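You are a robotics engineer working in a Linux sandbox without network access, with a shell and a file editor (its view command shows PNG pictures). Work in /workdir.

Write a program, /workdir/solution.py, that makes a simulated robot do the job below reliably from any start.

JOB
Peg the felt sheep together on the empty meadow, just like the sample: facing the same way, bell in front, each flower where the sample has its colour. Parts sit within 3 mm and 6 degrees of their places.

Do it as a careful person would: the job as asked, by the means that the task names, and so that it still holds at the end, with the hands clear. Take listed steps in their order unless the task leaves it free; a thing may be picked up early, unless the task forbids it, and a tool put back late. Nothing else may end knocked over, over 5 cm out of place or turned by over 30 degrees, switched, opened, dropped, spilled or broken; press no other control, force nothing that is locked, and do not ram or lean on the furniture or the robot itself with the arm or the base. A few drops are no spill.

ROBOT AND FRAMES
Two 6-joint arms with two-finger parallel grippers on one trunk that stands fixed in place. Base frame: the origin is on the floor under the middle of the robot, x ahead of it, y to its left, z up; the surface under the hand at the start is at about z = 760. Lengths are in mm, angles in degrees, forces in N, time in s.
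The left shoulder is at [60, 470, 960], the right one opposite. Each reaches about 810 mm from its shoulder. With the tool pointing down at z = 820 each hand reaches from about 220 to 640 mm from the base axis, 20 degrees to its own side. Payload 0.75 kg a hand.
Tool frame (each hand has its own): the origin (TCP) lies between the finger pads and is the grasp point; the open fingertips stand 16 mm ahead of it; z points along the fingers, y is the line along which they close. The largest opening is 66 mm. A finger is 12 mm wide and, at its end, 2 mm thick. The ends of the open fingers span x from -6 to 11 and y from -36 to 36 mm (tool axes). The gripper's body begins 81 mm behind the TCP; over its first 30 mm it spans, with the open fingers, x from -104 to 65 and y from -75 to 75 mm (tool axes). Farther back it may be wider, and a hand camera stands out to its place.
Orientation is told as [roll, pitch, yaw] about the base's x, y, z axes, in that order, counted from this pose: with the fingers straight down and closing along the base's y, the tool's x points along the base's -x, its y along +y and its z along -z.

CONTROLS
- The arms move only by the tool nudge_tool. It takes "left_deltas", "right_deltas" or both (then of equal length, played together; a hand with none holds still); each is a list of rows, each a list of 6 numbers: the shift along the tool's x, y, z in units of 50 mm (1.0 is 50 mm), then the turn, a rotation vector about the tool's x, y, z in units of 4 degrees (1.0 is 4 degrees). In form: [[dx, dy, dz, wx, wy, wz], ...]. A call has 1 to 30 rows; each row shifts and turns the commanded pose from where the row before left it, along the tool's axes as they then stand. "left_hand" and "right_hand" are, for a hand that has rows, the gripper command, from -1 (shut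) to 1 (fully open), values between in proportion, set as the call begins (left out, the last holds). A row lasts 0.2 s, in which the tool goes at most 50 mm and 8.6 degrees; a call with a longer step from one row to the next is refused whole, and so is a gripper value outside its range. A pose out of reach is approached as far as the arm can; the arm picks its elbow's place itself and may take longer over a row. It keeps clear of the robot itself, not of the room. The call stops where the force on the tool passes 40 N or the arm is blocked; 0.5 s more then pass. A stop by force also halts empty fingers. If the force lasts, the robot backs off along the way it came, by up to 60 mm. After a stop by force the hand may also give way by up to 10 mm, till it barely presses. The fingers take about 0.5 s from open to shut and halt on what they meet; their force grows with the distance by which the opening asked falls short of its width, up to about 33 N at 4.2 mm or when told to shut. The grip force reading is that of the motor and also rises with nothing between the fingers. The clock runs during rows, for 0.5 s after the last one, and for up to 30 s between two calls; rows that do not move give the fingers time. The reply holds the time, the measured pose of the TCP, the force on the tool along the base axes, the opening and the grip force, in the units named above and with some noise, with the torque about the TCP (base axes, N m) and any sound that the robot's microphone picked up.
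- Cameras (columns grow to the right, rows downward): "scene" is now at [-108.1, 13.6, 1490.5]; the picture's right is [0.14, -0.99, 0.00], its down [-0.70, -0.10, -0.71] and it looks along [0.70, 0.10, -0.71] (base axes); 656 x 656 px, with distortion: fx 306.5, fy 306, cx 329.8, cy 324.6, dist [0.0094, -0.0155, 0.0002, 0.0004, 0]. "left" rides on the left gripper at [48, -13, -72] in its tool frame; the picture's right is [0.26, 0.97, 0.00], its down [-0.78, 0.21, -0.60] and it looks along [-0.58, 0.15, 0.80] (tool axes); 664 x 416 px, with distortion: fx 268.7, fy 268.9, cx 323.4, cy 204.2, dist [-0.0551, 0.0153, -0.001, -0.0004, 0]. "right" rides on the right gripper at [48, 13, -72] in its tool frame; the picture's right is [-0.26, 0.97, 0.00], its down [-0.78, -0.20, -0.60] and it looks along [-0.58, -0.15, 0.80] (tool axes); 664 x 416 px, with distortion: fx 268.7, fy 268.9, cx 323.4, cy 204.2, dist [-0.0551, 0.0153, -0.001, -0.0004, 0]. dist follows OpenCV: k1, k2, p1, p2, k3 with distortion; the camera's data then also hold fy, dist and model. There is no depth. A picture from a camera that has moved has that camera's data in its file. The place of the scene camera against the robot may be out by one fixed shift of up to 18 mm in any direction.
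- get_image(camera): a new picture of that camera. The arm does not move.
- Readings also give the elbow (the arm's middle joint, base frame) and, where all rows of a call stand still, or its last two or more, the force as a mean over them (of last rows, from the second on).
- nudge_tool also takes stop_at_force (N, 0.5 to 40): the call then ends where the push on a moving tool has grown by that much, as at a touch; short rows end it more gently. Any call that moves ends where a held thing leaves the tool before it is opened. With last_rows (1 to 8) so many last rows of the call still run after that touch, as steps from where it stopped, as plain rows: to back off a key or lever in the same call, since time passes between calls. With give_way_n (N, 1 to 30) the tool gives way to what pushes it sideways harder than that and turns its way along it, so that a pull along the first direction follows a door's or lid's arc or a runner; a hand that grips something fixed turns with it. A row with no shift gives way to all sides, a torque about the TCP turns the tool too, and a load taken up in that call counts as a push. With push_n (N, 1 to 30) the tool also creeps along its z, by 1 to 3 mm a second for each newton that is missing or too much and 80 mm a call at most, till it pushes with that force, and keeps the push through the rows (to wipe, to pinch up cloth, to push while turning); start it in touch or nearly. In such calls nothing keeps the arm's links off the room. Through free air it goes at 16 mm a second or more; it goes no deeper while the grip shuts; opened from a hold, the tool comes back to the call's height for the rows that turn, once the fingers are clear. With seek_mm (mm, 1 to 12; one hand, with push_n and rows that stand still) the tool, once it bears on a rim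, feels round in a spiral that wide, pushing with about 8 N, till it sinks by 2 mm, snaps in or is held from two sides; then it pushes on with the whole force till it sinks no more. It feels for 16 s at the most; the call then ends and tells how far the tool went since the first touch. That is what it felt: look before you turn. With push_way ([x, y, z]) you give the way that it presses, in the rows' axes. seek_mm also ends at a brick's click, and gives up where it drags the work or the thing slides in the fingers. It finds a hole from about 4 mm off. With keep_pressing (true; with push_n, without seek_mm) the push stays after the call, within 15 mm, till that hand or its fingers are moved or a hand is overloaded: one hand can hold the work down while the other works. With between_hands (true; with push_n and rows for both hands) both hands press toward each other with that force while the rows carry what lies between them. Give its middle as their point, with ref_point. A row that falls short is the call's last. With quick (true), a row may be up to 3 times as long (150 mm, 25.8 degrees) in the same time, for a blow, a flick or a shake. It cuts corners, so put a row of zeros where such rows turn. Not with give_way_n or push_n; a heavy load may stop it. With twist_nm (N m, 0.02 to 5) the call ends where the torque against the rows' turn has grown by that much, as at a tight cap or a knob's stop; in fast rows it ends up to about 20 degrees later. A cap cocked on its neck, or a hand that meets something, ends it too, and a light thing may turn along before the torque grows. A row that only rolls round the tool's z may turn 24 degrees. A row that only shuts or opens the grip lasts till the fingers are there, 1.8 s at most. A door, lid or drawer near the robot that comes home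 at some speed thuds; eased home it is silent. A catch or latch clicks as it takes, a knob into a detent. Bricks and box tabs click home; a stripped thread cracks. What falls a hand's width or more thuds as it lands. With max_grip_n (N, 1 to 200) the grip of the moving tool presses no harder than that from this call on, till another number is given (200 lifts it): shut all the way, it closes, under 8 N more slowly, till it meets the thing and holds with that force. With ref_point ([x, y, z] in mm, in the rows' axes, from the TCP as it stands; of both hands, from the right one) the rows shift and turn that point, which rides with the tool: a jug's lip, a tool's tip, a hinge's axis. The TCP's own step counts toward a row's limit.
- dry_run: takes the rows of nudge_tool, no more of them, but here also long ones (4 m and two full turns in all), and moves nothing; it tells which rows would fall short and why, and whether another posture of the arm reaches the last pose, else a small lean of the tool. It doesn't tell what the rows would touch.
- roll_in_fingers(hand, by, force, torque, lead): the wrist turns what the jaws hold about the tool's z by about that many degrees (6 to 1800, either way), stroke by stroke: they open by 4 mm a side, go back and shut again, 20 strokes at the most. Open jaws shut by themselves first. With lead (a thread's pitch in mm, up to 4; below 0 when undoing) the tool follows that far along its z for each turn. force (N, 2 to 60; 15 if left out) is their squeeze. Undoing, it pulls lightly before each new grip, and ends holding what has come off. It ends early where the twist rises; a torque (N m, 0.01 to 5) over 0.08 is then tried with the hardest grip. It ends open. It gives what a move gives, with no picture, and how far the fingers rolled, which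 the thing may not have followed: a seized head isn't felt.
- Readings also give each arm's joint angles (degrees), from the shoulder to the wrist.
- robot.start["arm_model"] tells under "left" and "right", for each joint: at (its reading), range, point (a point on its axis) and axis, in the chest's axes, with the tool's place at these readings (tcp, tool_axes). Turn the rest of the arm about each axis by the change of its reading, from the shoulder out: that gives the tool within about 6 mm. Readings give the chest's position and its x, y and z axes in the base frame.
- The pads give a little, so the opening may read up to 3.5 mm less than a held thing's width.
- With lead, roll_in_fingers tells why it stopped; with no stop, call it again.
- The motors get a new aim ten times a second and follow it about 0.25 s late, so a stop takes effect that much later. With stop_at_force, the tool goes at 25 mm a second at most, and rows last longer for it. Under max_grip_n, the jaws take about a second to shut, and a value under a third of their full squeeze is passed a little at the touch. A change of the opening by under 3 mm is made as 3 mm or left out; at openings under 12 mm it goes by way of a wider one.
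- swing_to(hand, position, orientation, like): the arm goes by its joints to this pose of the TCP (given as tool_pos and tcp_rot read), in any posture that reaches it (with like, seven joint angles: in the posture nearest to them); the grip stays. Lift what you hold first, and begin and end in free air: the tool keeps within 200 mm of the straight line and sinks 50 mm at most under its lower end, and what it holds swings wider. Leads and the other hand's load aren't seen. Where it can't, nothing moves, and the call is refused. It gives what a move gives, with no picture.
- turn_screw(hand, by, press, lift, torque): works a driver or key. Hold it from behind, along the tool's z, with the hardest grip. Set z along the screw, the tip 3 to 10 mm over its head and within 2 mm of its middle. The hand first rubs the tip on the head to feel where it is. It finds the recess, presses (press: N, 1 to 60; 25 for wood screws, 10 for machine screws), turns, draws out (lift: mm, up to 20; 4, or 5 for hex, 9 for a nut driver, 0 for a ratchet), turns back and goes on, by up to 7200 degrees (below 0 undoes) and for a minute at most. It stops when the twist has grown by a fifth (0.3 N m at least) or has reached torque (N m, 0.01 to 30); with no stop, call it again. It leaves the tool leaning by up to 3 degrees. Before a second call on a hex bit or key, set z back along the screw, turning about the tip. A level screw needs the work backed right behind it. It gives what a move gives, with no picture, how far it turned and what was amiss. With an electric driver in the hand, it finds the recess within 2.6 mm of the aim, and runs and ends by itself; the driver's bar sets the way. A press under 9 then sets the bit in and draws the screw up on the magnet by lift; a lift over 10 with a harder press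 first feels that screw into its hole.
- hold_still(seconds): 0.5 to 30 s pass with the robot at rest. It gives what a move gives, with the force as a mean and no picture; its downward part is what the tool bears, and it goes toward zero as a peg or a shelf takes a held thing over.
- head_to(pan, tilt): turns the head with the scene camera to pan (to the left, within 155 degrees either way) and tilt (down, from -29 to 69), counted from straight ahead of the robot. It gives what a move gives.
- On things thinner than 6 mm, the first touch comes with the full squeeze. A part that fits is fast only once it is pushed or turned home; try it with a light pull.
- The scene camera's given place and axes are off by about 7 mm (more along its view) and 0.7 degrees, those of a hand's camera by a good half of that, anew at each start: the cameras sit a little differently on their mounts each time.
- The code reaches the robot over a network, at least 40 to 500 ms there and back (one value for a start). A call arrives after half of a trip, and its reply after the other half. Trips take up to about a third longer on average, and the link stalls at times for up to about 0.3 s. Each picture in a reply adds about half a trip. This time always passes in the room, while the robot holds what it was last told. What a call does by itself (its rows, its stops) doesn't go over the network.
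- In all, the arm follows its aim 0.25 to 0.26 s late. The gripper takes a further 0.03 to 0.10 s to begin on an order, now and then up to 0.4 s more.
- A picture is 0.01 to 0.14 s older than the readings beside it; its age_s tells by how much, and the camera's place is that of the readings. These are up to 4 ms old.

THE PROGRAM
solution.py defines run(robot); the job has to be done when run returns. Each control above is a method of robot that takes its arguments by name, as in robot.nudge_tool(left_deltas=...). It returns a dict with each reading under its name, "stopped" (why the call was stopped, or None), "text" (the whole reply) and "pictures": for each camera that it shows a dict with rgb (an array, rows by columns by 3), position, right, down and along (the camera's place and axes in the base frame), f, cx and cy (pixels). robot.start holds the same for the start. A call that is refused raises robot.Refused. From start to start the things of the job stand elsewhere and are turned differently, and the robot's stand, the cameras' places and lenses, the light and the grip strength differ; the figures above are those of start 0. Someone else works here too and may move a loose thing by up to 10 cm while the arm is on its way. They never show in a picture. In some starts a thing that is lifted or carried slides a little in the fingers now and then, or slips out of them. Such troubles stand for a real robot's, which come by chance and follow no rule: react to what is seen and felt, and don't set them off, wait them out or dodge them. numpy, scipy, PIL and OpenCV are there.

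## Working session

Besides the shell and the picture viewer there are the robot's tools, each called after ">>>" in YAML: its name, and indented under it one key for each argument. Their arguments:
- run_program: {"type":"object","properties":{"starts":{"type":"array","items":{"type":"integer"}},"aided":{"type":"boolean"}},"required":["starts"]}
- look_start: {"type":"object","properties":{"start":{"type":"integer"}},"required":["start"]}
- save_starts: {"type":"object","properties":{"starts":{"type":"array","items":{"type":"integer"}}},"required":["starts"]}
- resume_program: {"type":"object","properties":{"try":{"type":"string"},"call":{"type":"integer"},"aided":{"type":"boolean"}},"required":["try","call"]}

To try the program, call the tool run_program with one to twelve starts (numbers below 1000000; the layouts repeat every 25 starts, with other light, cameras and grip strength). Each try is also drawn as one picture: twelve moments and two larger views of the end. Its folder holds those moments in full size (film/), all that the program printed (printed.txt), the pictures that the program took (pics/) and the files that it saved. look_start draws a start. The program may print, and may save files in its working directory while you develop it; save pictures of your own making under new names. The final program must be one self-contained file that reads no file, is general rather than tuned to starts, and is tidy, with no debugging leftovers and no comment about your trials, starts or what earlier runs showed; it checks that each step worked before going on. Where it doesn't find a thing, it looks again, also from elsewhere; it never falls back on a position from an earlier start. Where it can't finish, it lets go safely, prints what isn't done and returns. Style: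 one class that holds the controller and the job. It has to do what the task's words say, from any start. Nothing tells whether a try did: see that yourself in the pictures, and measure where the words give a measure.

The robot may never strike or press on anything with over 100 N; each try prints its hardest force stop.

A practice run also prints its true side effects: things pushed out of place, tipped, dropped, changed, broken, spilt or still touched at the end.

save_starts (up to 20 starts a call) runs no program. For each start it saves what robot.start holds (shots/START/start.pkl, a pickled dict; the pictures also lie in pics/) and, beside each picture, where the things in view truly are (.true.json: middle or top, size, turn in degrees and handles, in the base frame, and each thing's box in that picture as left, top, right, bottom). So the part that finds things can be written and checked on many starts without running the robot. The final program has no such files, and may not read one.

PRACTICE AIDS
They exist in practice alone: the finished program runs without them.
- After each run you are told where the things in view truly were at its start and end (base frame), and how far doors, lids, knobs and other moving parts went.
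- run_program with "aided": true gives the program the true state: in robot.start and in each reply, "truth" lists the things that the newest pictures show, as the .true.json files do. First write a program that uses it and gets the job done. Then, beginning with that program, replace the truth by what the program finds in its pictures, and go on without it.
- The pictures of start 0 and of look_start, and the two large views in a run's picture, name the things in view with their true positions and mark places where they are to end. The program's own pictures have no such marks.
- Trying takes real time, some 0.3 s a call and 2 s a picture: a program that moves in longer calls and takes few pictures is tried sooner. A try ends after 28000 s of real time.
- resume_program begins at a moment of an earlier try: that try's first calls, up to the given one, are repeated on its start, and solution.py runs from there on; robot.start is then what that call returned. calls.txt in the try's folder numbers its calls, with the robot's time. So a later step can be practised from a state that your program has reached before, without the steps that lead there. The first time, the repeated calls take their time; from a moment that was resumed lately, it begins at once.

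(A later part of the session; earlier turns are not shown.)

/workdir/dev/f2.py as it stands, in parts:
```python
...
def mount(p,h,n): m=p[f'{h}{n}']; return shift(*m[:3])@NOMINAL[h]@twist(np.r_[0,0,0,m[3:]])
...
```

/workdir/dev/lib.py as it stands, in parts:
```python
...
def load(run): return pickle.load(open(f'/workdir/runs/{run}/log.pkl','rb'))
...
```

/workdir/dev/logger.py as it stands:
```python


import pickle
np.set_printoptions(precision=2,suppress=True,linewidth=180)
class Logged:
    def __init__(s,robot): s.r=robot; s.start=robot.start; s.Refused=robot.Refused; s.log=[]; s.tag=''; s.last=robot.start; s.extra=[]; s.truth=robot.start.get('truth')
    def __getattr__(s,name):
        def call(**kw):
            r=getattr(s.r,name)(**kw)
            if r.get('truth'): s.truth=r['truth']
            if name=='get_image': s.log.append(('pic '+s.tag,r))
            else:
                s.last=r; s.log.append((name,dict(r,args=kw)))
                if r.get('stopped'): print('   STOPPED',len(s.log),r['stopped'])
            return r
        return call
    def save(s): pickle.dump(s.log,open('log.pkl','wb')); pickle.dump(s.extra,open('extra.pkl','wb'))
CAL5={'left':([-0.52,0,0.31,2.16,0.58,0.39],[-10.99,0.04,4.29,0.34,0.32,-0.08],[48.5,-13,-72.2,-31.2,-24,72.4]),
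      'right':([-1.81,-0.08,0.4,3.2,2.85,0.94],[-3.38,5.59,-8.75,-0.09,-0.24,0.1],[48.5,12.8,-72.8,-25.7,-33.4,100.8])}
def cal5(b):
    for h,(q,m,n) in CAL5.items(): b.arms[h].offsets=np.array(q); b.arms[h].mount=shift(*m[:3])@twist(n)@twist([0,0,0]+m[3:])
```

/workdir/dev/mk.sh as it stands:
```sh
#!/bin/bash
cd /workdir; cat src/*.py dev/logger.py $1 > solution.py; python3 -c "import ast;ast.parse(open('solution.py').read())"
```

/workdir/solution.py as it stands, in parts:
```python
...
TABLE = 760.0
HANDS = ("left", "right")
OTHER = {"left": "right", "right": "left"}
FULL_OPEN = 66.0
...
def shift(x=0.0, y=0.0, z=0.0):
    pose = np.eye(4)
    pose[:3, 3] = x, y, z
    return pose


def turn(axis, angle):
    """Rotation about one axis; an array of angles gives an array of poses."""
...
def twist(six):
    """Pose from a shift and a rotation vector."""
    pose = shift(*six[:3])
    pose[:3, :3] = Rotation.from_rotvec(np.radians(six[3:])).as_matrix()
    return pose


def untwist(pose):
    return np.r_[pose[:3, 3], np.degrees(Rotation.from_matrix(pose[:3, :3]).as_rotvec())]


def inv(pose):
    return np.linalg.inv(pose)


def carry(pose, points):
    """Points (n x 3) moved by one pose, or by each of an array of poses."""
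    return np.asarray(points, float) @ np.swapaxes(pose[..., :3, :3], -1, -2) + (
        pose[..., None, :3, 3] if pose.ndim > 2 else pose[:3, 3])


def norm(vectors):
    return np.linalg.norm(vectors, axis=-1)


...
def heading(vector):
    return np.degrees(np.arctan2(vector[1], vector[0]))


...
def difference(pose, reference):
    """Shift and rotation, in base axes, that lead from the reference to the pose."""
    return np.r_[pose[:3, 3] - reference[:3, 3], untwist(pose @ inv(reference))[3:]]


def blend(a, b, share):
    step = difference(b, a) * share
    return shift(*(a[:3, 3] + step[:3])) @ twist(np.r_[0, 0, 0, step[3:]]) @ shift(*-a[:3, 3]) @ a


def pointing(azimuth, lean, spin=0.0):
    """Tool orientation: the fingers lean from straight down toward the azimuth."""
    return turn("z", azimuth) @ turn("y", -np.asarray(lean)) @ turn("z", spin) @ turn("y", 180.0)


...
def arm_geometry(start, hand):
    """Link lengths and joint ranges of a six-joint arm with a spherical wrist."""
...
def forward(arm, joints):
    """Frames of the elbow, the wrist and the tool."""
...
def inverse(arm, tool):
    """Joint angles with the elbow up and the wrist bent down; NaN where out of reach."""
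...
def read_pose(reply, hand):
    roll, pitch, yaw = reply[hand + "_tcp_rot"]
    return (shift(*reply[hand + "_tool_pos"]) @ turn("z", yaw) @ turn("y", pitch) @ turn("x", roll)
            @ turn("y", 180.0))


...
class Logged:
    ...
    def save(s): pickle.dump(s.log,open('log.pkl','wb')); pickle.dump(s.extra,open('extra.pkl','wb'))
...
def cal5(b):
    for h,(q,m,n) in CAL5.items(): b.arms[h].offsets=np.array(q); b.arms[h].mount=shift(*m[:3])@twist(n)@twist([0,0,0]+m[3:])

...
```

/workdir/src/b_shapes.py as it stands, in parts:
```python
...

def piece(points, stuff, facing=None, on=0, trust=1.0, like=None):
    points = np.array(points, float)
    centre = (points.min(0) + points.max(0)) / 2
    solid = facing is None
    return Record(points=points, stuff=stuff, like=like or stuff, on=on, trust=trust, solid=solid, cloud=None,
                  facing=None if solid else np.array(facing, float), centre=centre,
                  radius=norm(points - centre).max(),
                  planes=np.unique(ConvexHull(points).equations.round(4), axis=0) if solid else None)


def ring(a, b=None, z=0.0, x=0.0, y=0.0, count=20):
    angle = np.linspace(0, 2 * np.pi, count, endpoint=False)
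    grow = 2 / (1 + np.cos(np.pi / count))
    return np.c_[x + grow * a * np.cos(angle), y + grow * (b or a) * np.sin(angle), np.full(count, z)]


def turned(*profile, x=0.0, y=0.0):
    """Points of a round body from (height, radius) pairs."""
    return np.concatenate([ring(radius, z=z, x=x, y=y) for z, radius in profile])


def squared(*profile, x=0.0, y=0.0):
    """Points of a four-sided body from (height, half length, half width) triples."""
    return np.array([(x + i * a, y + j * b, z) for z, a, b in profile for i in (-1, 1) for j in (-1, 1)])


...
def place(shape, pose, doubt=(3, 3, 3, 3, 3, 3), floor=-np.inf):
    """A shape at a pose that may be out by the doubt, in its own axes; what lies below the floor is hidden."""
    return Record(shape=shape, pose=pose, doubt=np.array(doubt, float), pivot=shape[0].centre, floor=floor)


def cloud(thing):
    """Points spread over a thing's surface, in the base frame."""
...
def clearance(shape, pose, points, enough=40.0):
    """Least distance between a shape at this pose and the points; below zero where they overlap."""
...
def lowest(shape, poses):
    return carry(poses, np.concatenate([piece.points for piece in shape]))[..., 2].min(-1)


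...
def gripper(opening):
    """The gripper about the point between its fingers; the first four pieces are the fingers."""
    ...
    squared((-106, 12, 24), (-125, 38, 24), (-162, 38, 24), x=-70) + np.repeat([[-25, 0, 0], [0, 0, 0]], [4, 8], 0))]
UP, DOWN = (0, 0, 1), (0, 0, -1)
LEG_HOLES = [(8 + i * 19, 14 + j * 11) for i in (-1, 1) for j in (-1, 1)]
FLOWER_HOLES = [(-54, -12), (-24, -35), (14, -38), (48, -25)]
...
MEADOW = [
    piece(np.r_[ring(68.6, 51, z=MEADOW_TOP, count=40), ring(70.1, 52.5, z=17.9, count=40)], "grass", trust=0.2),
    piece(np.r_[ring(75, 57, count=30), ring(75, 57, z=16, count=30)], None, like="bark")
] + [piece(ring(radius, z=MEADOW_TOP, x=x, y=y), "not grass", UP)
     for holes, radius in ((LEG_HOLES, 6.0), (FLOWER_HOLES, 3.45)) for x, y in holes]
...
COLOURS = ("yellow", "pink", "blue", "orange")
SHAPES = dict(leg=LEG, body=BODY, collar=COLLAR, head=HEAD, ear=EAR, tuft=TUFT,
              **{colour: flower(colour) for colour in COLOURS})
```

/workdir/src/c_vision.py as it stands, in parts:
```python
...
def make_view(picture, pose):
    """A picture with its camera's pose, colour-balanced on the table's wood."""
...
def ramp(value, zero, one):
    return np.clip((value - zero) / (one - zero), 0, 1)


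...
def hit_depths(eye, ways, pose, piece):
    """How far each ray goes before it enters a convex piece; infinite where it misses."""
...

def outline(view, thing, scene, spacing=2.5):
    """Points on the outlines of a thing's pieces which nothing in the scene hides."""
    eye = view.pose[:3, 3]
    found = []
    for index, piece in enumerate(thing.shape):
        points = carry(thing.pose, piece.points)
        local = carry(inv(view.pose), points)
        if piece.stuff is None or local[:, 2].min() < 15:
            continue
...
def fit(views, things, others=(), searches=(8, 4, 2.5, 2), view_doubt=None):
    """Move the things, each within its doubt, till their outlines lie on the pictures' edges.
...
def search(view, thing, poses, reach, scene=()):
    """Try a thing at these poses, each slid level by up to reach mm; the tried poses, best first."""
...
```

View /workdir/v_a.png

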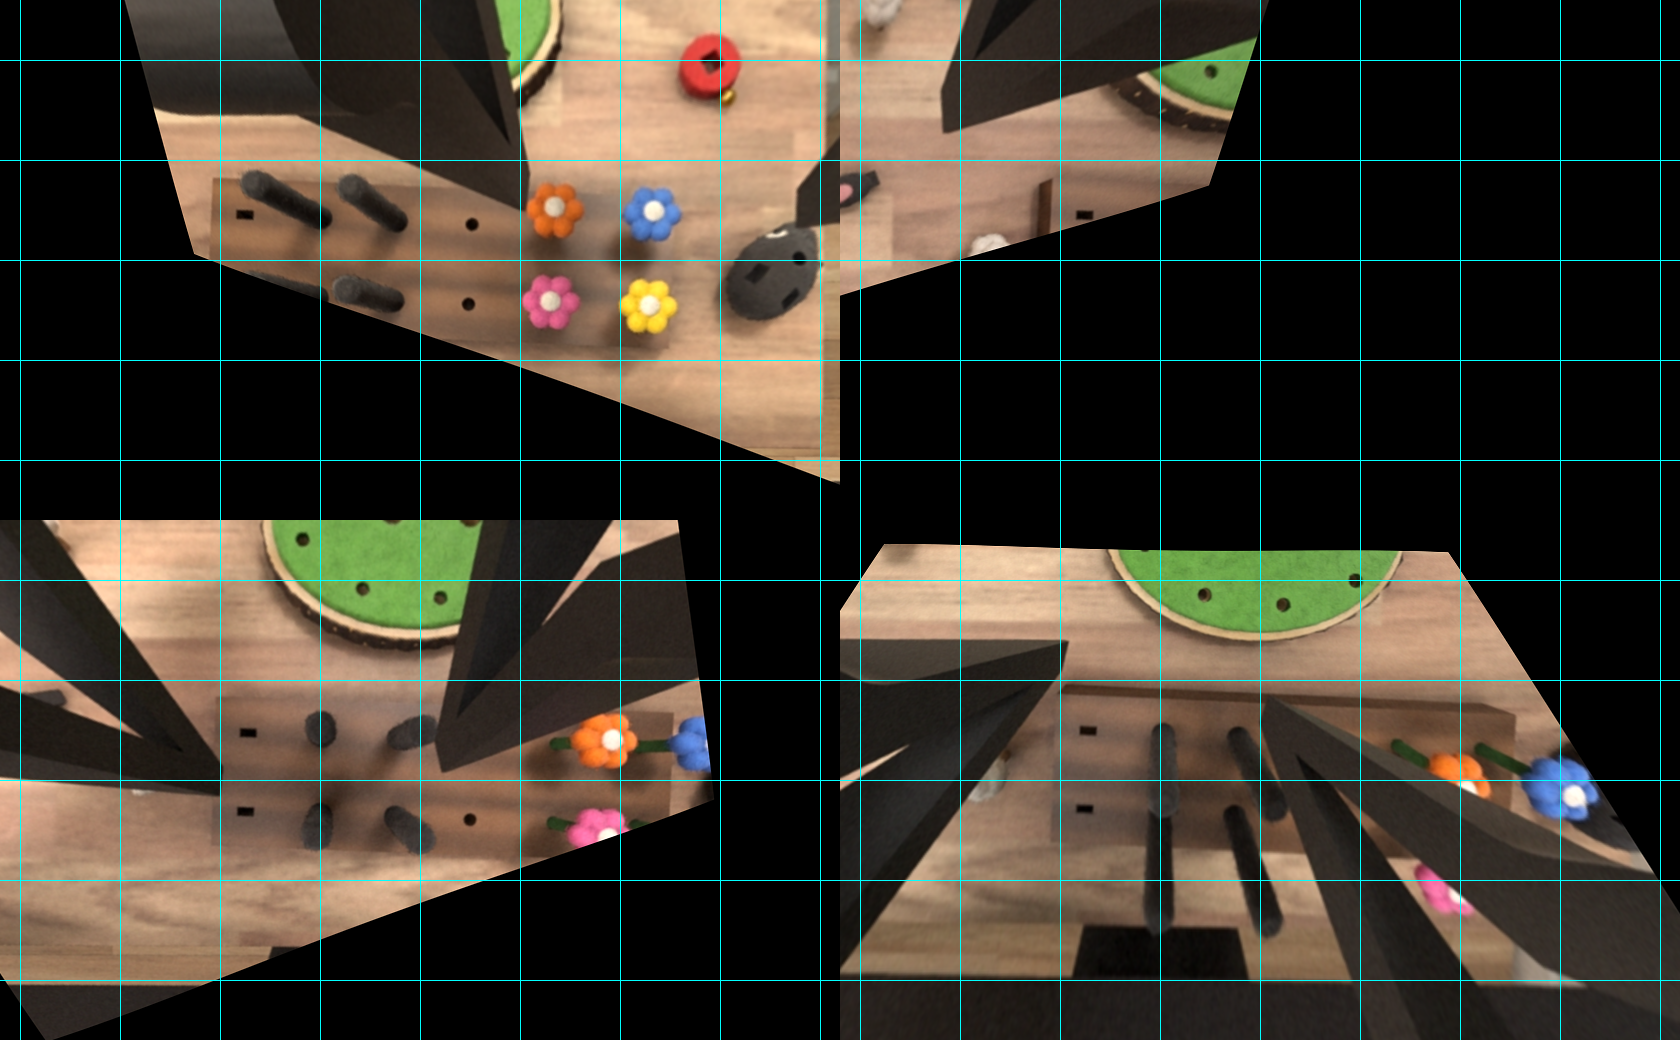

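```bash
cd /workdir; cat > src/e_motion.py <<'E'

# ---------------------------------------------------------------- the robot and its job

GRIP_FRAME = shift(3.1, 0.0, -0.7)
CAMERA_MOUNT = {"left": twist([45.4, -13, -71.5, -31.15, -23.97, 72.42]),
                "right": twist([45.4, 13, -71.5, -25.68, -33.37, 100.78])}
JOINT_SAG = np.array([0.0, -0.65, 0.3, 0.0, 0.0, 0.0])
JOINT_FRICTION = np.array([0.37, 0.8, 0.4, 0.3, 0.3, 0.3])
SHOULDER, WRIST = [1], [3, 4]
TRAVEL_HEIGHTS = (860.0, 900.0, 945.0, 990.0, 1040.0)
CAMERA_TURNS = np.array([pointing(azimuth, lean, spin) for azimuth in range(0, 360, 15)
                         for lean in (2, 15, 28, 40, 52) for spin in (-80, -40, 0, 40, 80, 180)])


class Trouble(Exception):
    """A step did not work."""


class SheepBuilder:
    """The controller of the two arms and the job that they do."""

    def __init__(self, robot):
        self.robot = robot
        self.arms = {hand: arm_geometry(robot.start, hand) for hand in HANDS}
        self.things = []
        self.note(robot.start)
        for hand, arm in self.arms.items():
            arm.offsets, arm.mount, arm.holds = np.zeros(6), CAMERA_MOUNT[hand], None
            arm.aim, arm.sag = read_pose(robot.start, hand), JOINT_SAG.copy()

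    # ------------------------------------------------------------ the arms

    def note(self, reply):
        for hand, arm in self.arms.items():
            arm.joints = inverse(arm, read_pose(reply, hand))
            arm.opening = reply[hand + "_gripper_width"]
            if getattr(arm, "holds", None):
                arm.holds.pose = self.tool_at(hand) @ arm.holds.in_hand

    def tool_at(self, hand, joints=None):
        """Where the point between the fingers truly is at these readings."""
        arm = self.arms[hand]
        return forward(arm, (arm.joints if joints is None else joints) + arm.offsets)[2] @ GRIP_FRAME

    def joints_for(self, hand, poses):
        arm = self.arms[hand]
        return inverse(arm, poses @ inv(GRIP_FRAME)) - arm.offsets

    def strain(self, hand, poses):
        """Grows as the arm nears a limit or a singular posture; infinite where it cannot go."""
        joints = self.joints_for(hand, poses)
        low, high = self.arms[hand].range.T
        room = np.minimum(joints - np.maximum(low + 6, [-99, -99, 24, -125, 12, -999]),
                          np.minimum(high - 6, [99, 99, 150, 125, 999, 999]) - joints)
        with np.errstate(invalid="ignore"):
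            return np.where(np.all(room > 0, -1), np.sum(ramp(room, 20, 0) ** 2, -1), np.inf)

    def limbs(self, hand, joints=None):
        """The gripper and the forearm as things."""
        arm = self.arms[hand]
        joints = arm.joints if joints is None else joints
        return [place(gripper(round(arm.opening * 2) / 2), self.tool_at(hand, joints)),
                place(FOREARM, forward(arm, joints + arm.offsets)[1])]

    def obstacles(self, *but):
        """Points on everything that stands on the table."""
        but += tuple(arm.holds for arm in self.arms.values())
        return np.concatenate([np.zeros((0, 3))] + [cloud(thing) for thing in self.things if thing not in but])

    def other_arm(self, hand):
        held = self.arms[OTHER[hand]].holds
        return np.concatenate([cloud(limb) for limb in self.limbs(OTHER[hand]) + [held] * bool(held)])

    def room(self, hand, joints, points, enough=40.0):
        """How far the arm and what it holds stay from these points and from the table."""
        limbs, held = self.limbs(hand, joints), self.arms[hand].holds
        if held:
            limbs.append(place(held.shape, limbs[0].pose @ held.in_hand))
        return min(min(clearance(limb.shape, limb.pose, points, enough), lowest(limb.shape, limb.pose) - TABLE)
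                   for limb in limbs)

    # ------------------------------------------------------------ moving

    def follow(self, hand, path, pace=30.0, opening=None, free=True, **options):
        """Drive the joints along a path.

        Each joint is aimed beyond its goal by what its sag and friction hold back, and is then left in the middle
        of its friction. In free air, what a joint falls short by corrects its sag."""
        arm = self.arms[hand]
        path = np.vstack([arm.joints, path])
        way, aims = np.zeros(6), []
        for before, after in zip(path, path[1:]):
            way = np.where(np.abs(after - before) > 0.004, np.sign(after - before), way)
            aims.append(after + arm.sag + way * JOINT_FRICTION)
        rows, aim = [], arm.aim
        for goal in forward(arm, aims + aims[-1:] * 3 + [path[-1] + arm.sag])[2]:
            step = difference(goal, aim)
            count = int(max(norm(step[:3]) / pace, norm(step[3:]) / 7.5)) + 1
            for pose in [blend(aim, goal, (k + 1) / count) for k in range(count)]:
                rows.append((untwist(inv(aim) @ pose) / [50, 50, 50, 4, 4, 4]).tolist())
                aim = pose
        if opening is not None:
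            options[hand + "_hand"] = float(np.clip(2 * opening / FULL_OPEN - 1, -1, 1))
        for first in range(0, len(rows), 30):
            reply = self.robot.nudge_tool(**{hand + "_deltas": rows[first:first + 30]}, **options)
            self.note(reply)
            if reply["stopped"]:
                arm.aim = read_pose(reply, hand)
                raise Trouble(f"the {hand} arm was stopped: {reply['stopped']}")
        arm.aim = aim
        if free:
            arm.sag += 0.5 * np.clip(path[-1] - arm.joints, -0.6, 0.6) * np.abs(way)

    def line(self, hand, start, goal, pace):
        step = difference(goal, start)
        count = int(max(norm(step[:3]), 3 * norm(step[3:])) / pace) + 1
        return self.joints_for(hand, np.array([blend(start, goal, (k + 1) / count) for k in range(count)]))

    def straight(self, hand, pose, pace=6.0, **options):
        """Move the tool along a straight line, at so many mm a row."""
        path = self.line(hand, self.tool_at(hand), pose, pace)
        if not np.isfinite(path).all():
            raise Trouble(f"the {hand} arm cannot reach")
        self.follow(hand, path, **options)

    def levers(self, hand, point):
        """How a point that rides with the tool moves per degree of each joint."""
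        joints = self.arms[hand].joints
        moved = self.tool_at(hand, joints + 0.01 * np.eye(6)) @ inv(self.tool_at(hand))
        return (carry(moved, [point])[:, 0] - point).T / 0.01

    def trim(self, hand, point, target, within, height=True):
        """Bring a point of the tool onto a target by the wrist, which has the finest steps, and the shoulder.

        Without height, it is enough that a turn of the shoulder alone would lead the point there."""
        for _ in range(8):
            here = carry(self.tool_at(hand), point)
            levers = self.levers(hand, here)[:, SHOULDER + WRIST]
            turns = np.linalg.solve(levers, target - here)
            turns *= norm(levers.T * turns[:, None]) > within * np.array([3 if height else np.inf, 1, 1])
            if not turns.any():
                break
            goal = self.arms[hand].joints.copy()
            goal[SHOULDER + WRIST] += np.clip(turns, -2, 2)
            self.follow(hand, [goal])

    def routes(self, hand, goal):
        """Joint paths to a goal: rising by the shoulder, crossing higher and higher, and coming down."""
        arm = self.arms[hand]
        level = np.linspace(arm.joints, goal, int(np.max(np.abs(goal - arm.joints) / [2.5, 2.5, 3, 5, 5, 7])) + 2)
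        reach = self.tool_at(hand, level)[:, :3, 3] - arm.shoulder
        if norm(reach[-1] - reach[0]) < 90:
            yield level
        for height in TRAVEL_HEIGHTS:
            rise = np.arcsin((height - arm.shoulder[2]) / norm(reach)) - np.arcsin(reach[:, 2] / norm(reach))
            high = level - np.outer(np.degrees(np.maximum(rise, 0)), [0, 1, 0, 0, 0, 0])
            up, down = (np.linspace(level[k], high[k], int((level - high)[k, 1] / 1.8) + 2) for k in (0, -1))
            yield np.vstack([up[:-1], high, down[-2::-1]])

    def free_route(self, hand, goal, points, margin):
        """The first route that keeps the margin, less near its ends where those have less."""
        ends = [self.arms[hand].joints, goal]
        rooms = [self.room(hand, end, points, margin) - 2 for end in ends]
        for path in self.routes(hand, goal):
            spots = self.tool_at(hand, path)[:, :3, 3]
            needed = np.minimum(margin, np.min([room + 0.12 * norm(spots - spots[k])
                                                for room, k in zip(rooms, (0, -1))], 0))
            if all(self.room(hand, joints, points, margin) >= need - 0.01 for joints, need in zip(path, needed)):
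                return path[1:]
        return None

    def travel(self, hand, pose, opening=None):
        """Go to a pose through free air; the other arm makes way if it must."""
        goal = self.joints_for(hand, pose)
        if not np.isfinite(goal).all():
            raise Trouble(f"the {hand} arm cannot reach")
        points = self.other_arm(hand)
        path = self.free_route(hand, goal, np.r_[self.obstacles(), points], 25.0)
        if path is None or self.room(hand, goal, points) < 18:
            self.park(OTHER[hand])
            path = self.free_route(hand, goal, self.obstacles(), 20.0)
        self.follow(hand, list(self.routes(hand, goal))[-1][1:] if path is None else path, 45.0, opening)

    def park(self, hand):
        side = 1 if hand == "left" else -1
        goal = self.joints_for(hand, shift(330, 350 * side, 1030) @ pointing(-25 * side, 10))
        if np.abs(goal - self.arms[hand].joints).max() > 4:
            path = self.free_route(hand, goal, np.r_[self.obstacles(), self.other_arm(hand)], 20.0)
            self.follow(hand, list(self.routes(hand, goal))[-1][1:] if path is None else path, 45.0)

    def grip(self, hand, opening, **options):
        """Open or shut the fingers with the arm at rest."""
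        options[hand + "_hand"] = float(np.clip(2 * opening / FULL_OPEN - 1, -1, 1))
        self.note(self.robot.nudge_tool(**{hand + "_deltas": [[0.0] * 6] * 6}, **options))

    # ------------------------------------------------------------ looking

    def look(self, hand):
        arm = self.arms[hand]
        view = make_view(self.robot.get_image(camera=hand)["pictures"][hand], self.tool_at(hand) @ arm.mount)
        own, other = self.limbs(hand)[0], self.limbs(OTHER[hand])
        view.fingers = [place(own.shape[:4], own.pose)] + other
        view.hand, view.joints = hand, arm.joints
        return view

    def viewpoint(self, hand, sights, distance, penalty, seen=()):
        """A pose from which the hand's camera has a clear view of these points, and its cost.

        The penalty rates the direction from the points to the camera; the seen things do not count as in the way."""
        arm, target = self.arms[hand], np.mean(sights, 0)
        poses, costs = [], []
        for angle, farther in itertools.product((14, 32, 48), (1.0, 1.25, 1.55)):
            back = CAMERA_TURNS[:, :3, :3] @ turn("y", -angle)[:3, 2] * -1
            pose = CAMERA_TURNS.copy()
            pose[:, :3, 3] = target + back * distance * farther - pose[:, :3, :3] @ arm.mount[:3, 3]
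            effort = np.abs(np.nan_to_num(self.joints_for(hand, pose)) - arm.joints)[:, 3:].sum(1) / 500
            poses.append(pose)
            costs.append(self.strain(hand, pose) + penalty(back) + 1.5 * (farther - 1) + effort)
        poses, costs = np.concatenate(poses), np.concatenate(costs)
        costs[lowest(gripper(FULL_OPEN), poses) < TABLE + 40] = np.inf
        points, other = self.obstacles(), self.other_arm(hand)
        screens = [thing for thing in self.things if thing not in seen] + self.limbs(OTHER[hand])
        best = (None, np.inf)
        for k in np.argsort(costs)[:400]:
            if costs[k] >= best[1]:
                break
            joints, eye = self.joints_for(hand, poses[k]), carry(poses[k], arm.mount[:3, 3])
            if self.room(hand, joints, other, 30) >= 30 and self.room(hand, joints, points, 20) >= 20:
                cost = costs[k] + 4 * hidden(eye, sights, screens + [place(gripper(FULL_OPEN)[:4], poses[k])]).mean()
                best = min(best, (poses[k], cost), key=lambda choice: choice[1])
        return best
E
python3 - <<'E'
import re
p='/workdir/src/b_shapes.py';s=open(p).read()
s=s.replace('UP, DOWN = (0, 0, 1), (0, 0, -1)','FOREARM = [piece(turned((-330, 42), (30, 42)), None, like="finger")]\nUP, DOWN = (0, 0, 1), (0, 0, -1)')
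s=s.replace('''    return Record(shape=shape, pose=pose, doubt''','''    return Thing(shape=shape, pose=pose, doubt''')
s=s.replace('''def piece(points''','''class Thing(Record):
    """A record that is equal to itself alone."""
    __eq__, __ne__, __hash__ = object.__eq__, object.__ne__, object.__hash__


def piece(points''',1)
s=s.replace('''    return carry(poses, np.concatenate([piece.points for piece in shape]))[..., 2].min(-1)''','''    return (poses[..., 2, :3] @ np.concatenate([piece.points for piece in shape]).T).min(-1) + poses[..., 2, 3]''')
s+='''RACK_TOP = 14.0
RACK = [piece(squared((0, 114, 40), (RACK_TOP, 114, 40), x=60), None, like="rack")]
'''
open(p,'w').write(s)
p='/workdir/src/c_vision.py';s=open(p).read()
s=s.replace('''def outline(view''','''def hidden(eye, points, scene):
    """Which of these points something in the scene hides from the eye."""
    depth = norm(points - eye)
    ways = (points - eye) / depth[:, None]
    result = np.zeros(len(points), bool)
    for thing in scene:
        for piece in thing.shape:
            if piece.solid:
                result |= hit_depths(eye, ways, thing.pose, piece) < depth - 1.5
    return result


def outline(view''',1)
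open(p,'w').write(s)
E
cat > dev/e6.py <<'E'

def world(b,R,off=(-6,-2.5,0)):
    T=R.start['truth']; T=T['things'] if isinstance(T,dict) else T
    W={}
    for t in T:
        n=t['name'];kind=n.split()[0] if 'flower' in n else 'meadow' if 'meadow' in n else n.split()[-1]
        P=shift(*off)@shift(t['centre'][0],t['centre'][1],760 if kind=='ear' else t['foot_top_z'][0])@turn('z',t['yaw'])
        if kind=='ear': P=P@turn('z',-6.6)@shift(0,-15.5,0.6)@turn('x',-28.4)@turn('y',-12.6)
        th=place(MEADOW if kind=='meadow' else SHAPES[kind],P,(5,5,1,1,1,6) if kind!='ear' else (5,5,3,4,5,6),776 if kind=='leg' or kind in COLOURS else -np.inf);th.kind=kind
        W.setdefault(kind,[]).append(th);b.things.append(th)
    p=[l.pose[:3,3] for l in W['leg']];r=place(RACK,shift(*((p[0]+p[1])/2-[0,0,4]))@turn('z',T[1]['yaw']));r.kind='rack';b.things.append(r);W['rack']=[r]
    return W
def snap(R,tag,views,things,others,point): R.extra.append((tag,[dict(pose=v.pose.copy(),fingers=v.fingers,index=v.index) for v in views],[(t.kind,t.pose.copy(),t.floor) for t in things],[(t.kind,t.pose.copy(),t.floor) for t in others],np.array(point)))
def look(b,h):
    v=b.look(h);v.index=sum(t.startswith('pic') for t,_ in b.robot.log)-1;return v
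def others(b,*ex): return [t for t in b.things if t not in ex]
def force(b,h): return np.array(b.robot.last[h+'_force'])
def pick(b,h,part,g,width,squeeze=20):
    R=b.robot
    b.travel(h,shift(z=30)@part.pose@g@shift(z=-15),66)
    v=look(b,h);r=search(v,part,[part.pose],14,others(b,part))[0];part.pose=r.pose
    fit([v],[part],others(b,part));print('pick',part.kind,'match',round(part.match,2),part.count,part.moved);snap(R,'pick '+part.kind,[v],[part],others(b,part),carry(part.pose,part.pivot))
    tool=part.pose@g
    b.straight(h,shift(z=25)@tool,10,opening=min(66,width+14));b.straight(h,tool,5);b.trim(h,np.zeros(3),tool[:3,3],0.3)
    before=b.tool_at(h);print('  at',difference(before,tool),force(b,h))
    b.grip(h,0,max_grip_n=squeeze);print('  width',b.arms[h].opening,R.last[h+'_grip_force'],difference(b.tool_at(h),before),force(b,h))
    part.in_hand=inv(before)@part.pose;part.in_hand=shift(y=-carry(part.in_hand,g[:3,3])[1])@part.in_hand;b.arms[h].holds=part;part.floor=-np.inf
    b.straight(h,shift(z=30)@b.tool_at(h),4,free=False);print('  lifted',b.arms[h].opening,force(b,h))
def measure(b,h,part,base,seat,depth,tag,move):
    o=OTHER[h];R=b.robot
    mouth=carry(base.pose@seat,[0,0,depth]);tip=part.pose[:3,3]
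    if move:
        side=b.tool_at(h)[:3,1]
        sights=np.r_[mouth+ring(7,z=1,count=6),tip+ring(7,z=4,count=6),[tip+[0,0,12]]]
        p,c=b.viewpoint(o,sights,140,lambda d:2*(1-np.abs(d@side))+3*np.abs(d[:,2]-.45),[part,base]);b.travel(o,p,66);print('  observer',round(c,2),p[:3,3],b.arms[o].joints)
    views=[look(b,h),look(b,o)]
    part.doubt=np.array([1.5,1.5,1.5,3,3,3.]);base.doubt=np.array([4,4,3,1,1,2.])
    fit(views,[base],others(b,base),searches=(10,5),view_doubt=np.array([3,3,3,.4,.4,.4]))
    fit(views,[base,part],others(b,base,part),searches=(6,3,2),view_doubt=np.array([1.5,1.5,1.5,.3,.3,.3]))
    part.in_hand=inv(b.tool_at(h))@part.pose
    print('  measure',tag,'match',round(base.match,2),round(part.match,2),part.count,'base',base.moved,'part',part.moved,'rel',untwist(inv(base.pose@seat@shift(z=depth))@part.pose))
    snap(R,tag+' '+part.kind,views,[base,part],others(b,base,part),mouth+[0,0,8])
def peck(b,h,part,mouth,deep):
    tip=part.pose[:3,3];L=b.levers(h,tip)[:,1];q=b.arms[h].joints.copy();goal=q.copy();goal[1]+=(mouth[2]-deep-tip[2])/L[2]
    b.follow(h,np.linspace(q,goal,4)[1:],free=False)
    print('    peck',part.pose[:3,3]-mouth,'joints',b.arms[h].joints-goal,force(b,h),b.arms[h].opening)
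    return part.pose[2,3]-mouth[2],q
def insert(b,h,part,base,seat,depth,errors=((0,0),),round_=True):
    R=b.robot
    def goal(z):
        G=base.pose@seat@shift(z=z)
        if round_: G=G@turn('z',heading((inv(G)@part.pose)[:2,0]))
        return G@inv(part.in_hand)
    b.travel(h,base.pose@seat@shift(z=depth+35)@inv(part.in_hand));b.straight(h,goal(depth+10))
    measure(b,h,part,base,seat,depth,'first',True)
    b.straight(h,goal(depth+3.5),3)
    mouth=lambda:carry(base.pose@seat,[0,0,depth])
    b.trim(h,part.in_hand[:3,3],mouth(),0.15,False)
    measure(b,h,part,base,seat,depth,'second',False)
    for e in errors:
        n=len(R.log);b.trim(h,part.in_hand[:3,3],mouth()+[*e,0],0.15,False);print('   error',e,'trim calls',len(R.log)-n,force(b,h))
        z,q=peck(b,h,part,mouth(),4)
        if e is errors[-1]: break
        b.follow(h,[q],free=False)
    measure(b,h,part,base,seat,depth,'pecked',False)
    b.straight(h,goal(-1),2,free=False);print('  home',part.pose[:3,3]-mouth(),force(b,h),b.arms[h].opening)
    w=b.arms[h].opening;b.arms[h].holds=None;b.grip(h,w+12)
    b.straight(h,shift(z=35)@b.tool_at(h),6)
    part.pose=base.pose@seat@turn('z',heading((inv(base.pose@seat)@part.pose)[:2,0])*round_);part.floor=mouth()[2]+2
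    measure(b,h,part,base,seat,depth,'left',False)
def run(robot):
    R=Logged(robot); b=SheepBuilder(R); cal5(b); W=world(b,R); M=W['meadow'][0]
    try:
        b.park('left');h='right'
        errs=[((2.2,0),(0,2.2),(-1.5,0),(0,-1.5),(0,0)),((0,0),),((0,0),),((0,0),)]
        for leg,k,e in zip([W['leg'][i] for i in(3,2,1,0)],(1,3,0,2),errs):
            pick(b,h,leg,shift(z=44)@pointing(60+92,25),11)
            insert(b,h,leg,M,shift(*LEG_HOLES[k],6),14,e)
        errs=[((1.5,0),(0,1.5),(-1,0),(0,-1),(.5,.5),(0,0)),((0,0),)]
        for c,k,e in zip(('yellow','orange'),(0,3),errs):
            pick(b,h,W[c][0],shift(z=39)@pointing(120,20),22)
            insert(b,h,W[c][0],M,shift(*FLOWER_HOLES[k],7),13,e)
        b.park('left');b.park('right')
    except Trouble as e: print('TROUBLE',e)
    finally: R.save()
E
dev/mk.sh dev/e6.py
cat > dev/dry.py <<'E'
import sys,pickle,json,numpy as np
exec(open('/workdir/solution.py').read())
class Dry:
    Refused=RuntimeError
    def __init__(s,n):
        s.start=pickle.load(open(f'/workdir/shots/{n}/start.pkl','rb')); s.start['truth']=json.load(open(f'/workdir/shots/{n}/pics/000_scene.true.json'))['things']
        s.r=dict(s.start,stopped=None); s.p={h:read_pose(s.start,h) for h in HANDS}; s.n=0;s.k=0;s.rows=0
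        s.arm={h:arm_geometry(s.start,h) for h in HANDS};s.q={h:inverse(s.arm[h],s.p[h]) for h in HANDS}
    def nudge_tool(s,**kw):
        s.n+=1
        for h in HANDS:
            for row in kw.get(h+'_deltas',[]):
                d=np.array(row)*[50,50,50,4,4,4]; assert norm(d[:3])<=50 and norm(d[3:])<=8.6; s.p[h]=s.p[h]@twist(d);s.rows+=1
                c=inverse(s.arm[h],s.p[h])-JOINT_SAG;assert np.isfinite(c).all();s.q[h]=np.clip(s.q[h],c-JOINT_FRICTION,c+JOINT_FRICTION)
            P=forward(s.arm[h],s.q[h])[2]
            if h+'_hand' in kw: s.r[h+'_gripper_width']=max(33*(1+kw[h+'_hand']),15)
            s.r[h+'_tool_pos']=P[:3,3]; s.r[h+'_tcp_rot']=Rotation.from_matrix((P@turn('y',180))[:3,:3]).as_euler('xyz',degrees=True)
        return dict(s.r)
    def get_image(s,camera): s.k+=1; p=dict(s.start['pictures'][camera]);p['rgb']=p['rgb']*0+128; return {'pictures':{camera:p}}
import os; os.chdir('/tmp'); d=Dry(int(sys.argv[1])); run(d); print('calls',d.n,'rows',d.rows,'pics',d.k)
E
sed -i 's/    r=search(v,part,\[part.pose\],14/XX/' dev/e6.py; sed -i 's/part.pose=r.pose$/part.pose=r.pose if r.score>0.03 else part.pose/' dev/e6.py; dev/mk.sh dev/e6.py; time python3 dev/dry.py 5 | tail -32
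```

```text
  lifted 15 [ 0.1 -0.1 -0.2]
  observer 1.19 [425.18  92.83 841.87] [ 29.71  38.85  90.15  62.98  56.77 -77.41]
  measure first match 0.0 0.0 54 base [0. 0. 0. 0. 0. 0.] part [0. 0. 0. 0. 0. 0.] rel [365.04 -59.33 211.59  -8.79  -4.77  -2.99]
  measure second match 0.0 0.0 96 base [0. 0. 0. 0. 0. 0.] part [0. 0. 0. 0. 0. 0.] rel [-0.99  0.56  3.78  0.15  0.23 -2.54]
   error (1.5, 0) trim calls 1 [ 0.1 -0.1 -0.2]
    peck [ 0.84 -1.06 -3.98] joints [ 0. -0.  0.  0. -0.  0.] [ 0.1 -0.1 -0.2] 15
   error (0, 1.5) trim calls 1 [ 0.1 -0.1 -0.2]
    peck [-0.65  0.43 -3.98] joints [ 0. -0.  0.  0.  0. -0.] [ 0.1 -0.1 -0.2] 15
   error (-1, 0) trim calls 1 [ 0.1 -0.1 -0.2]
    peck [-1.66 -1.08 -3.99] joints [ 0. -0. -0.  0.  0. -0.] [ 0.1 -0.1 -0.2] 15
   error (0, -1) trim calls 1 [ 0.1 -0.1 -0.2]
    peck [-0.66 -2.07 -3.98] joints [ 0. -0.  0.  0.  0.  0.] [ 0.1 -0.1 -0.2] 15
   error (0.5, 0.5) trim calls 1 [ 0.1 -0.1 -0.2]
    peck [-0.06 -0.62 -3.98] joints [ 0. -0.  0.  0.  0. -0.] [ 0.1 -0.1 -0.2] 15
   error (0, 0) trim calls 1 [ 0.1 -0.1 -0.2]
    peck [-0.66 -1.07 -3.98] joints [ 0. -0.  0. -0. -0.  0.] [ 0.1 -0.1 -0.2] 15
  measure pecked match 0.0 0.0 75 base [0. 0. 0. 0. 0. 0.] part [0. 0. 0. 0. 0. 0.] rel [ 1.09 -0.62 -3.98 -0.21 -0.44 -2.54]
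  home [ -0.07   0.05 -14.  ] [ 0.1 -0.1 -0.2] 15
  measure left match 0.0 0.0 133 base [0. 0. 0. 0. 0. 0.] part [0. 0. 0. 0. 0. 0.] rel [ -0.     0.   -13.     0.     0.    -2.53]
pick orange match 0.0 70 [0. 0. 0. 0. 0. 0.]
  at [ 0.  0. -0. -0. -0.  0.] [ 0.1 -0.1 -0.2]
  width 15 0.0 [ 0.  0.  0. -0. -0. -0.] [ 0.1 -0.1 -0.2]
  lifted 15 [ 0.1 -0.1 -0.2]
  observer 1.17 [335.67  31.54 839.44] [ 42.58  34.22 100.5   73.34  45.87 -40.12]
  measure first match 0.0 0.0 82 base [0. 0. 0. 0. 0. 0.] part [0. 0. 0. 0. 0. 0.] rel [ 0.  0. 10. -0. -0.  0.]
  measure second match 0.0 0.0 80 base [0. 0. 0. 0. 0. 0.] part [0. 0. 0. 0. 0. 0.] rel [-1.13  0.79  3.86  0.22  0.25  0.14]
   error (0, 0) trim calls 0 [ 0.1 -0.1 -0.2]
    peck [-0.89 -1.18 -3.98] joints [-0.  0.  0.  0.  0. -0.] [ 0.1 -0.1 -0.2] 15
  measure pecked match 0.0 0.0 61 base [0. 0. 0. 0. 0. 0.] part [0. 0. 0. 0. 0. 0.] rel [ 1.21 -0.85 -3.98 -0.3  -0.49  0.14]
  home [ -0.12   0.1  -14.  ] [ 0.1 -0.1 -0.2] 15
  measure left match 0.0 0.0 117 base [0. 0. 0. 0. 0. 0.] part [0. 0. 0. 0. 0. 0.] rel [  0.    -0.   -13.     0.     0.     0.16]
calls 127 rows 1418 pics 54
real	0m7.281s
user	0m7.684s
sys	0m0.308s
```

```bash
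cd /workdir; python3 - <<'E'
p='/workdir/src/e_motion.py';s=open(p).read()
a=s.index('    def routes(self');b=s.index('    def grip(self')
s=s[:a]+'''    def routes(self, hand, goal):
        """Joint paths to a goal: straight if it is near, else over the work, ever higher and wider."""
        arm = self.arms[hand]

        def chain(*stops):
            return np.vstack([np.linspace(a, b, int(np.max(np.abs(b - a) / [2.2, 2, 3, 5, 5, 7])) + 2)[1:]
                              for a, b in zip(stops, stops[1:]) if np.any(a != b)] or [stops[0]])

        if norm((self.tool_at(hand, goal) - self.tool_at(hand))[:3, 3]) < 90:
            yield chain(arm.joints, goal)
        for dodge, height in itertools.product(DODGES, TRAVEL_HEIGHTS):
            level = np.vstack([arm.joints + dodge, chain(arm.joints + dodge, goal + dodge)])
            reach = self.tool_at(hand, level)[:, :3, 3] - arm.shoulder
            rise = np.arcsin((height - arm.shoulder[2]) / norm(reach)) - np.arcsin(reach[:, 2] / norm(reach))
            high = level - np.outer(np.degrees(np.maximum(rise, 0)), [0, 1, 0, 0, 0, 0])
            yield np.vstack([chain(arm.joints, level[0], high[0])[:-1], high, chain(high[-1], level[-1], goal)])

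    def free_route(self, hand, goal, points, margin=22.0):
        """The first route that keeps the margin, or less near its ends where those have less."""
        ends = [self.arms[hand].joints, goal]
        rooms = [self.room(hand, end, points, margin) - 3 for end in ends]
        for path in self.routes(hand, goal):
            spots = self.tool_at(hand, path)[:, :3, 3]
            needed = np.min([room + 0.1 * norm(spots - self.tool_at(hand, end)[:3, 3])
                             for room, end in zip(rooms, ends)] + [np.full(len(path), margin)], 0)
            if all(self.room(hand, joints, points, margin) >= need for joints, need in zip(path, needed)):
                return path
        return None

    def travel(self, hand, pose, opening=None):
        """Go to a pose through free air; the other arm makes way if it must and its hand is empty."""
        goal = self.joints_for(hand, pose)
        if not np.isfinite(goal).all():
            raise Trouble(f"the {hand} arm cannot reach")
        other = self.other_arm(hand)
        path = self.free_route(hand, goal, np.r_[self.obstacles(), other]) if self.room(hand, goal, other) > 20 else None
        if path is None and not self.arms[OTHER[hand]].holds:
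            self.park(OTHER[hand])
            path = self.free_route(hand, goal, self.obstacles())
        if path is None:
            raise Trouble(f"the {hand} arm has no free way")
        self.follow(hand, path, 45.0, opening)

    def park(self, hand):
        side = 1 if hand == "left" else -1
        goal = self.joints_for(hand, shift(330, 350 * side, 1030) @ pointing(-25 * side, 10))
        if np.abs(goal - self.arms[hand].joints).max() > 4:
            points = np.r_[self.obstacles(), self.other_arm(hand)]
            path = self.free_route(hand, goal, points)
            if path is None:
                path = max(self.routes(hand, goal), key=lambda way: min(self.room(hand, at, points) for at in way[2:]))
            self.follow(hand, path, 45.0)

'''+s[b:]
s=s.replace("CAMERA_TURNS =","DODGES = np.array([[0, 0, 0, 0, 0, 0], [-8, -1, 0, 0, 0, 0], [0, -9, 16, 0, -7, 0], [-16, -7, 10, 0, -3, 0]], float)\nCAMERA_TURNS =",1)
s=s.replace('''                best = min(best, (poses[k], cost), key=lambda choice: choice[1])''','''                if cost < best[1] and self.free_route(hand, joints, np.r_[points, other]) is not None:
                    best = (poses[k], cost)''')
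open(p,'w').write(s)
E
dev/mk.sh dev/e6.py; time python3 dev/dry.py 5 | grep -E "TROUBLE|observer|first|calls .* rows"
```

```text
  observer 1.4 [325.98  14.11 873.95] [ 75.06  30.14  99.15 -74.24  44.98  71.13]
  measure first match 0.0 0.0 111 base [0. 0. 0. 0. 0. 0.] part [0. 0. 0. 0. 0. 0.] rel [ 0.  0. 10. -0. -0. -0.]
  observer 1.37 [324.66 -23.87 873.95] [ 76.45  35.61  88.81 -69.48  47.71  65.4 ]
  measure first match 0.0 0.0 111 base [0. 0. 0. 0. 0. 0.] part [0. 0. 0. 0. 0. 0.] rel [-0.  0. 10.  0.  0.  0.]
  observer 1.29 [317.46  44.94 859.56] [ 77.24  33.    97.65 -67.87  56.71  38.76]
  measure first match 0.0 0.0 95 base [0. 0. 0. 0. 0. 0.] part [0. 0. 0. 0. 0. 0.] rel [ 0.  0. 10. -0.  0.  0.]
  observer 1.27 [316.13   6.97 859.56] [ 78.45  38.47  87.   -64.54  59.84  33.79]
  measure first match 0.0 0.0 95 base [0. 0. 0. 0. 0. 0.] part [0. 0. 0. 0. 0. 0.] rel [ 0.  0. 10.  0.  0.  0.]
  observer 1.19 [425.18  92.83 841.87] [ 29.71  38.85  90.15  62.98  56.77 -77.41]
  measure first match 0.0 0.0 98 base [0. 0. 0. 0. 0. 0.] part [0. 0. 0. 0. 0. 0.] rel [ 0.  0. 10. -0. -0.  0.]
  observer 1.17 [335.67  31.54 839.44] [ 42.58  34.22 100.5   73.34  45.87 -40.12]
  measure first match 0.0 0.0 82 base [0. 0. 0. 0. 0. 0.] part [0. 0. 0. 0. 0. 0.] rel [ 0. -0. 10. -0. -0.  0.]
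calls 129 rows 1302 pics 54
real	0m6.210s
user	0m6.637s
sys	0m0.384s
```

>>> run_program:
  starts: [5]
  aided: true

```text
start 5: the program crashed; ended at 628 s after 362 calls; force stops 0; side effects: sheep orange is still touched; picture: runs/010_start5/film.png
truly, at the start (base frame, mm): green meadow base middle [412.0, -42.0, 770.0], turned -92.0 degrees; black sheep leg middle [267.0, 3.0, 792.0], turned -92.0 degrees; black sheep leg middle [307.0, 2.0, 792.0], turned -92.0 degrees; black sheep leg middle [266.0, -35.0, 792.0], turned -92.0 degrees; black sheep leg middle [305.0, -36.0, 792.0], turned -92.0 degrees; yellow felt flower middle [262.0, -157.0, 785.0], turned -92.0 degrees; pink felt flower middle [263.0, -115.0, 785.0], turned -92.0 degrees; blue felt flower middle [302.0, -158.0, 785.0], turned -92.0 degrees; orange felt flower middle [303.0, -116.0, 785.0], turned -92.0 degrees; woolly sheep body middle [494.0, -195.0, 796.0], turned -86.0 degrees; red bell collar middle [387.0, -197.0, 764.0], turned 32.0 degrees; black sheep head middle [284.0, -226.0, 777.0], turned 142.0 degrees; black sheep ear middle [444.0, 101.0, 764.0], turned -64.0 degrees; black sheep ear middle [322.0, 159.0, 764.0], turned 24.0 degrees; cream wool tuft middle [410.0, 144.0, 774.0], turned 94.0 degrees; cream wool tuft middle [287.0, 89.0, 774.0], turned -75.0 degrees
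truly, at the end (base frame, mm): green meadow base middle [415.0, -39.0, 770.0], turned -90.0 degrees; black sheep leg middle [418.0, -65.0, 794.0], turned -88.0 degrees; black sheep leg middle [418.0, -28.0, 794.0], turned -89.0 degrees; black sheep leg middle [440.0, -65.0, 794.0], turned -83.0 degrees; black sheep leg middle [440.0, -27.0, 794.0], turned -84.0 degrees; yellow felt flower middle [481.0, 66.0, 768.0], turned -60.0 degrees; pink felt flower middle [262.0, -113.0, 785.0], turned -92.0 degrees; blue felt flower middle [301.0, -156.0, 785.0], turned -92.0 degrees; orange felt flower middle [338.0, -349.0, 1011.0], turned -92.0 degrees; woolly sheep body middle [494.0, -195.0, 796.0], turned -86.0 degrees; red bell collar middle [387.0, -197.0, 764.0], turned 32.0 degrees; black sheep head middle [284.0, -226.0, 777.0], turned 142.0 degrees; black sheep ear middle [444.0, 101.0, 764.0], turned -64.0 degrees; black sheep ear middle [322.0, 159.0, 764.0], turned 24.0 degrees; cream wool tuft middle [410.0, 144.0, 774.0], turned 94.0 degrees; cream wool tuft middle [287.0, 89.0, 774.0], turned -75.0 degrees
0.5
   error (0.5, 0.5) trim calls 8 [ 0.9 -0.2 -0.6]
    peck [0.92 0.29 1.46] joints [ 0.01 -0.4  -0.27  0.01  0.32  0.02] [-2.  -4.2  1.4] 10.5
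   error (0, 0) trim calls 8 [-0.9 -2.2 -0.6]
    peck [1.85 0.27 0.55] joints [-0.09 -0.44  0.08 -0.16 -0.35 -0.05] [ 0.3 -0.8  1.8] 10.5
  measure pecked match 0.9 0.73 65 base [ 0.02 -0.01  0.04 -0.09 -0.04  0.01] part [ 0.66 -0.25 -0.28 -0.23  0.94  0.24] rel [ 0.75  2.88  0.55 -0.51 -1.25  2.09]
  home [7.92 5.79 0.26] [1.9 2.2 5.6] 10.2
  measure left match 0.82 0.02 135 base [ 0.03 -0.08  0.03  0.07  0.07 -0.05] part [0.18 0.65 0.   0.11 0.04 0.02] rel [  0.37   0.3  -12.85  -0.16  -0.05   2.53]
pick orange match 0.96 70 [ 0.26 -0.33  0.67  0.19 -0.17 -0.8 ]
  at [-0.04  0.03  0.7   0.45  0.41 -0.98] [ 0.2  0.7 -0.8]
  width 10.2 22.2 [-0.27 -0.37  0.12 -0.05  0.09 -0.2 ] [-0.2  0.  -0.4]
  lifted 10.2 [ 0.2  1.2 -0.8]
  observer 1.16 [340.07  34.12 837.92] [ 42.    34.57 100.14  72.2   46.33 -39.6 ]
  measure first match 0.98 0.77 52 base [ 0.11 -0.17  0.35  0.16 -0.02 -0.06] part [ 0.02  1.12 -0.03  1.05 -1.04  0.07] rel [ 0.23  2.29  8.74  0.53 -1.55 -0.02]
  measure second match 0.98 0.75 52 base [ 0.08 -0.12  0.23  0.1   0.01 -0.05] part [-0.09 -0.26  0.19  0.43 -0.68  0.07] rel [-0.41  2.4   6.93  1.4  -1.2   1.88]
   error (0, 0) trim calls 8 [-0.6 -0.7 -0.8]
    peck [-1.81 -2.04 -4.68] joints [ 0.05  0.1  -0.12  0.09  0.41 -0.51] [-1.2 -1.  -1.3] 10.2
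  measure pecked match 0.99 0.83 36 base [ 0.07 -0.27  0.47  0.12 -0.   -0.17] part [-2.05 -0.6  -0.75 -0.55  1.09  0.09] rel [ 0.29 -1.13 -5.18 -0.49 -1.23  3.4 ]
  home [  2.17   0.12 -14.04] [ 0.9  2.2 -1. ] 10.2
  measure left match 0.97 0.03 116 base [ 0.12 -0.13  0.19  0.08  0.03 -0.1 ] part [ 0.79  0.27  0.   -0.01  0.04 -0.  ] rel [  0.36  -1.4  -12.77   0.15  -0.11   3.55]
Traceback (most recent call last):
  File "solution.py", line 945, in run
    finally: R.save()
             ~~~~~~^^
  File "solution.py", line 856, in save
    def save(s): pickle.dump(s.log,open('log.pkl','wb')); pickle.dump(s.extra,open('extra.pkl','wb'))
                                                          ~~~~~~~~~~~^^^^^^^^^^^^^^^^^^^^^^^^^^^^^^^^
_pickle.PicklingError: Can't pickle <class '<run_path>.Thing'>: import of module '<run_path>' failed
```

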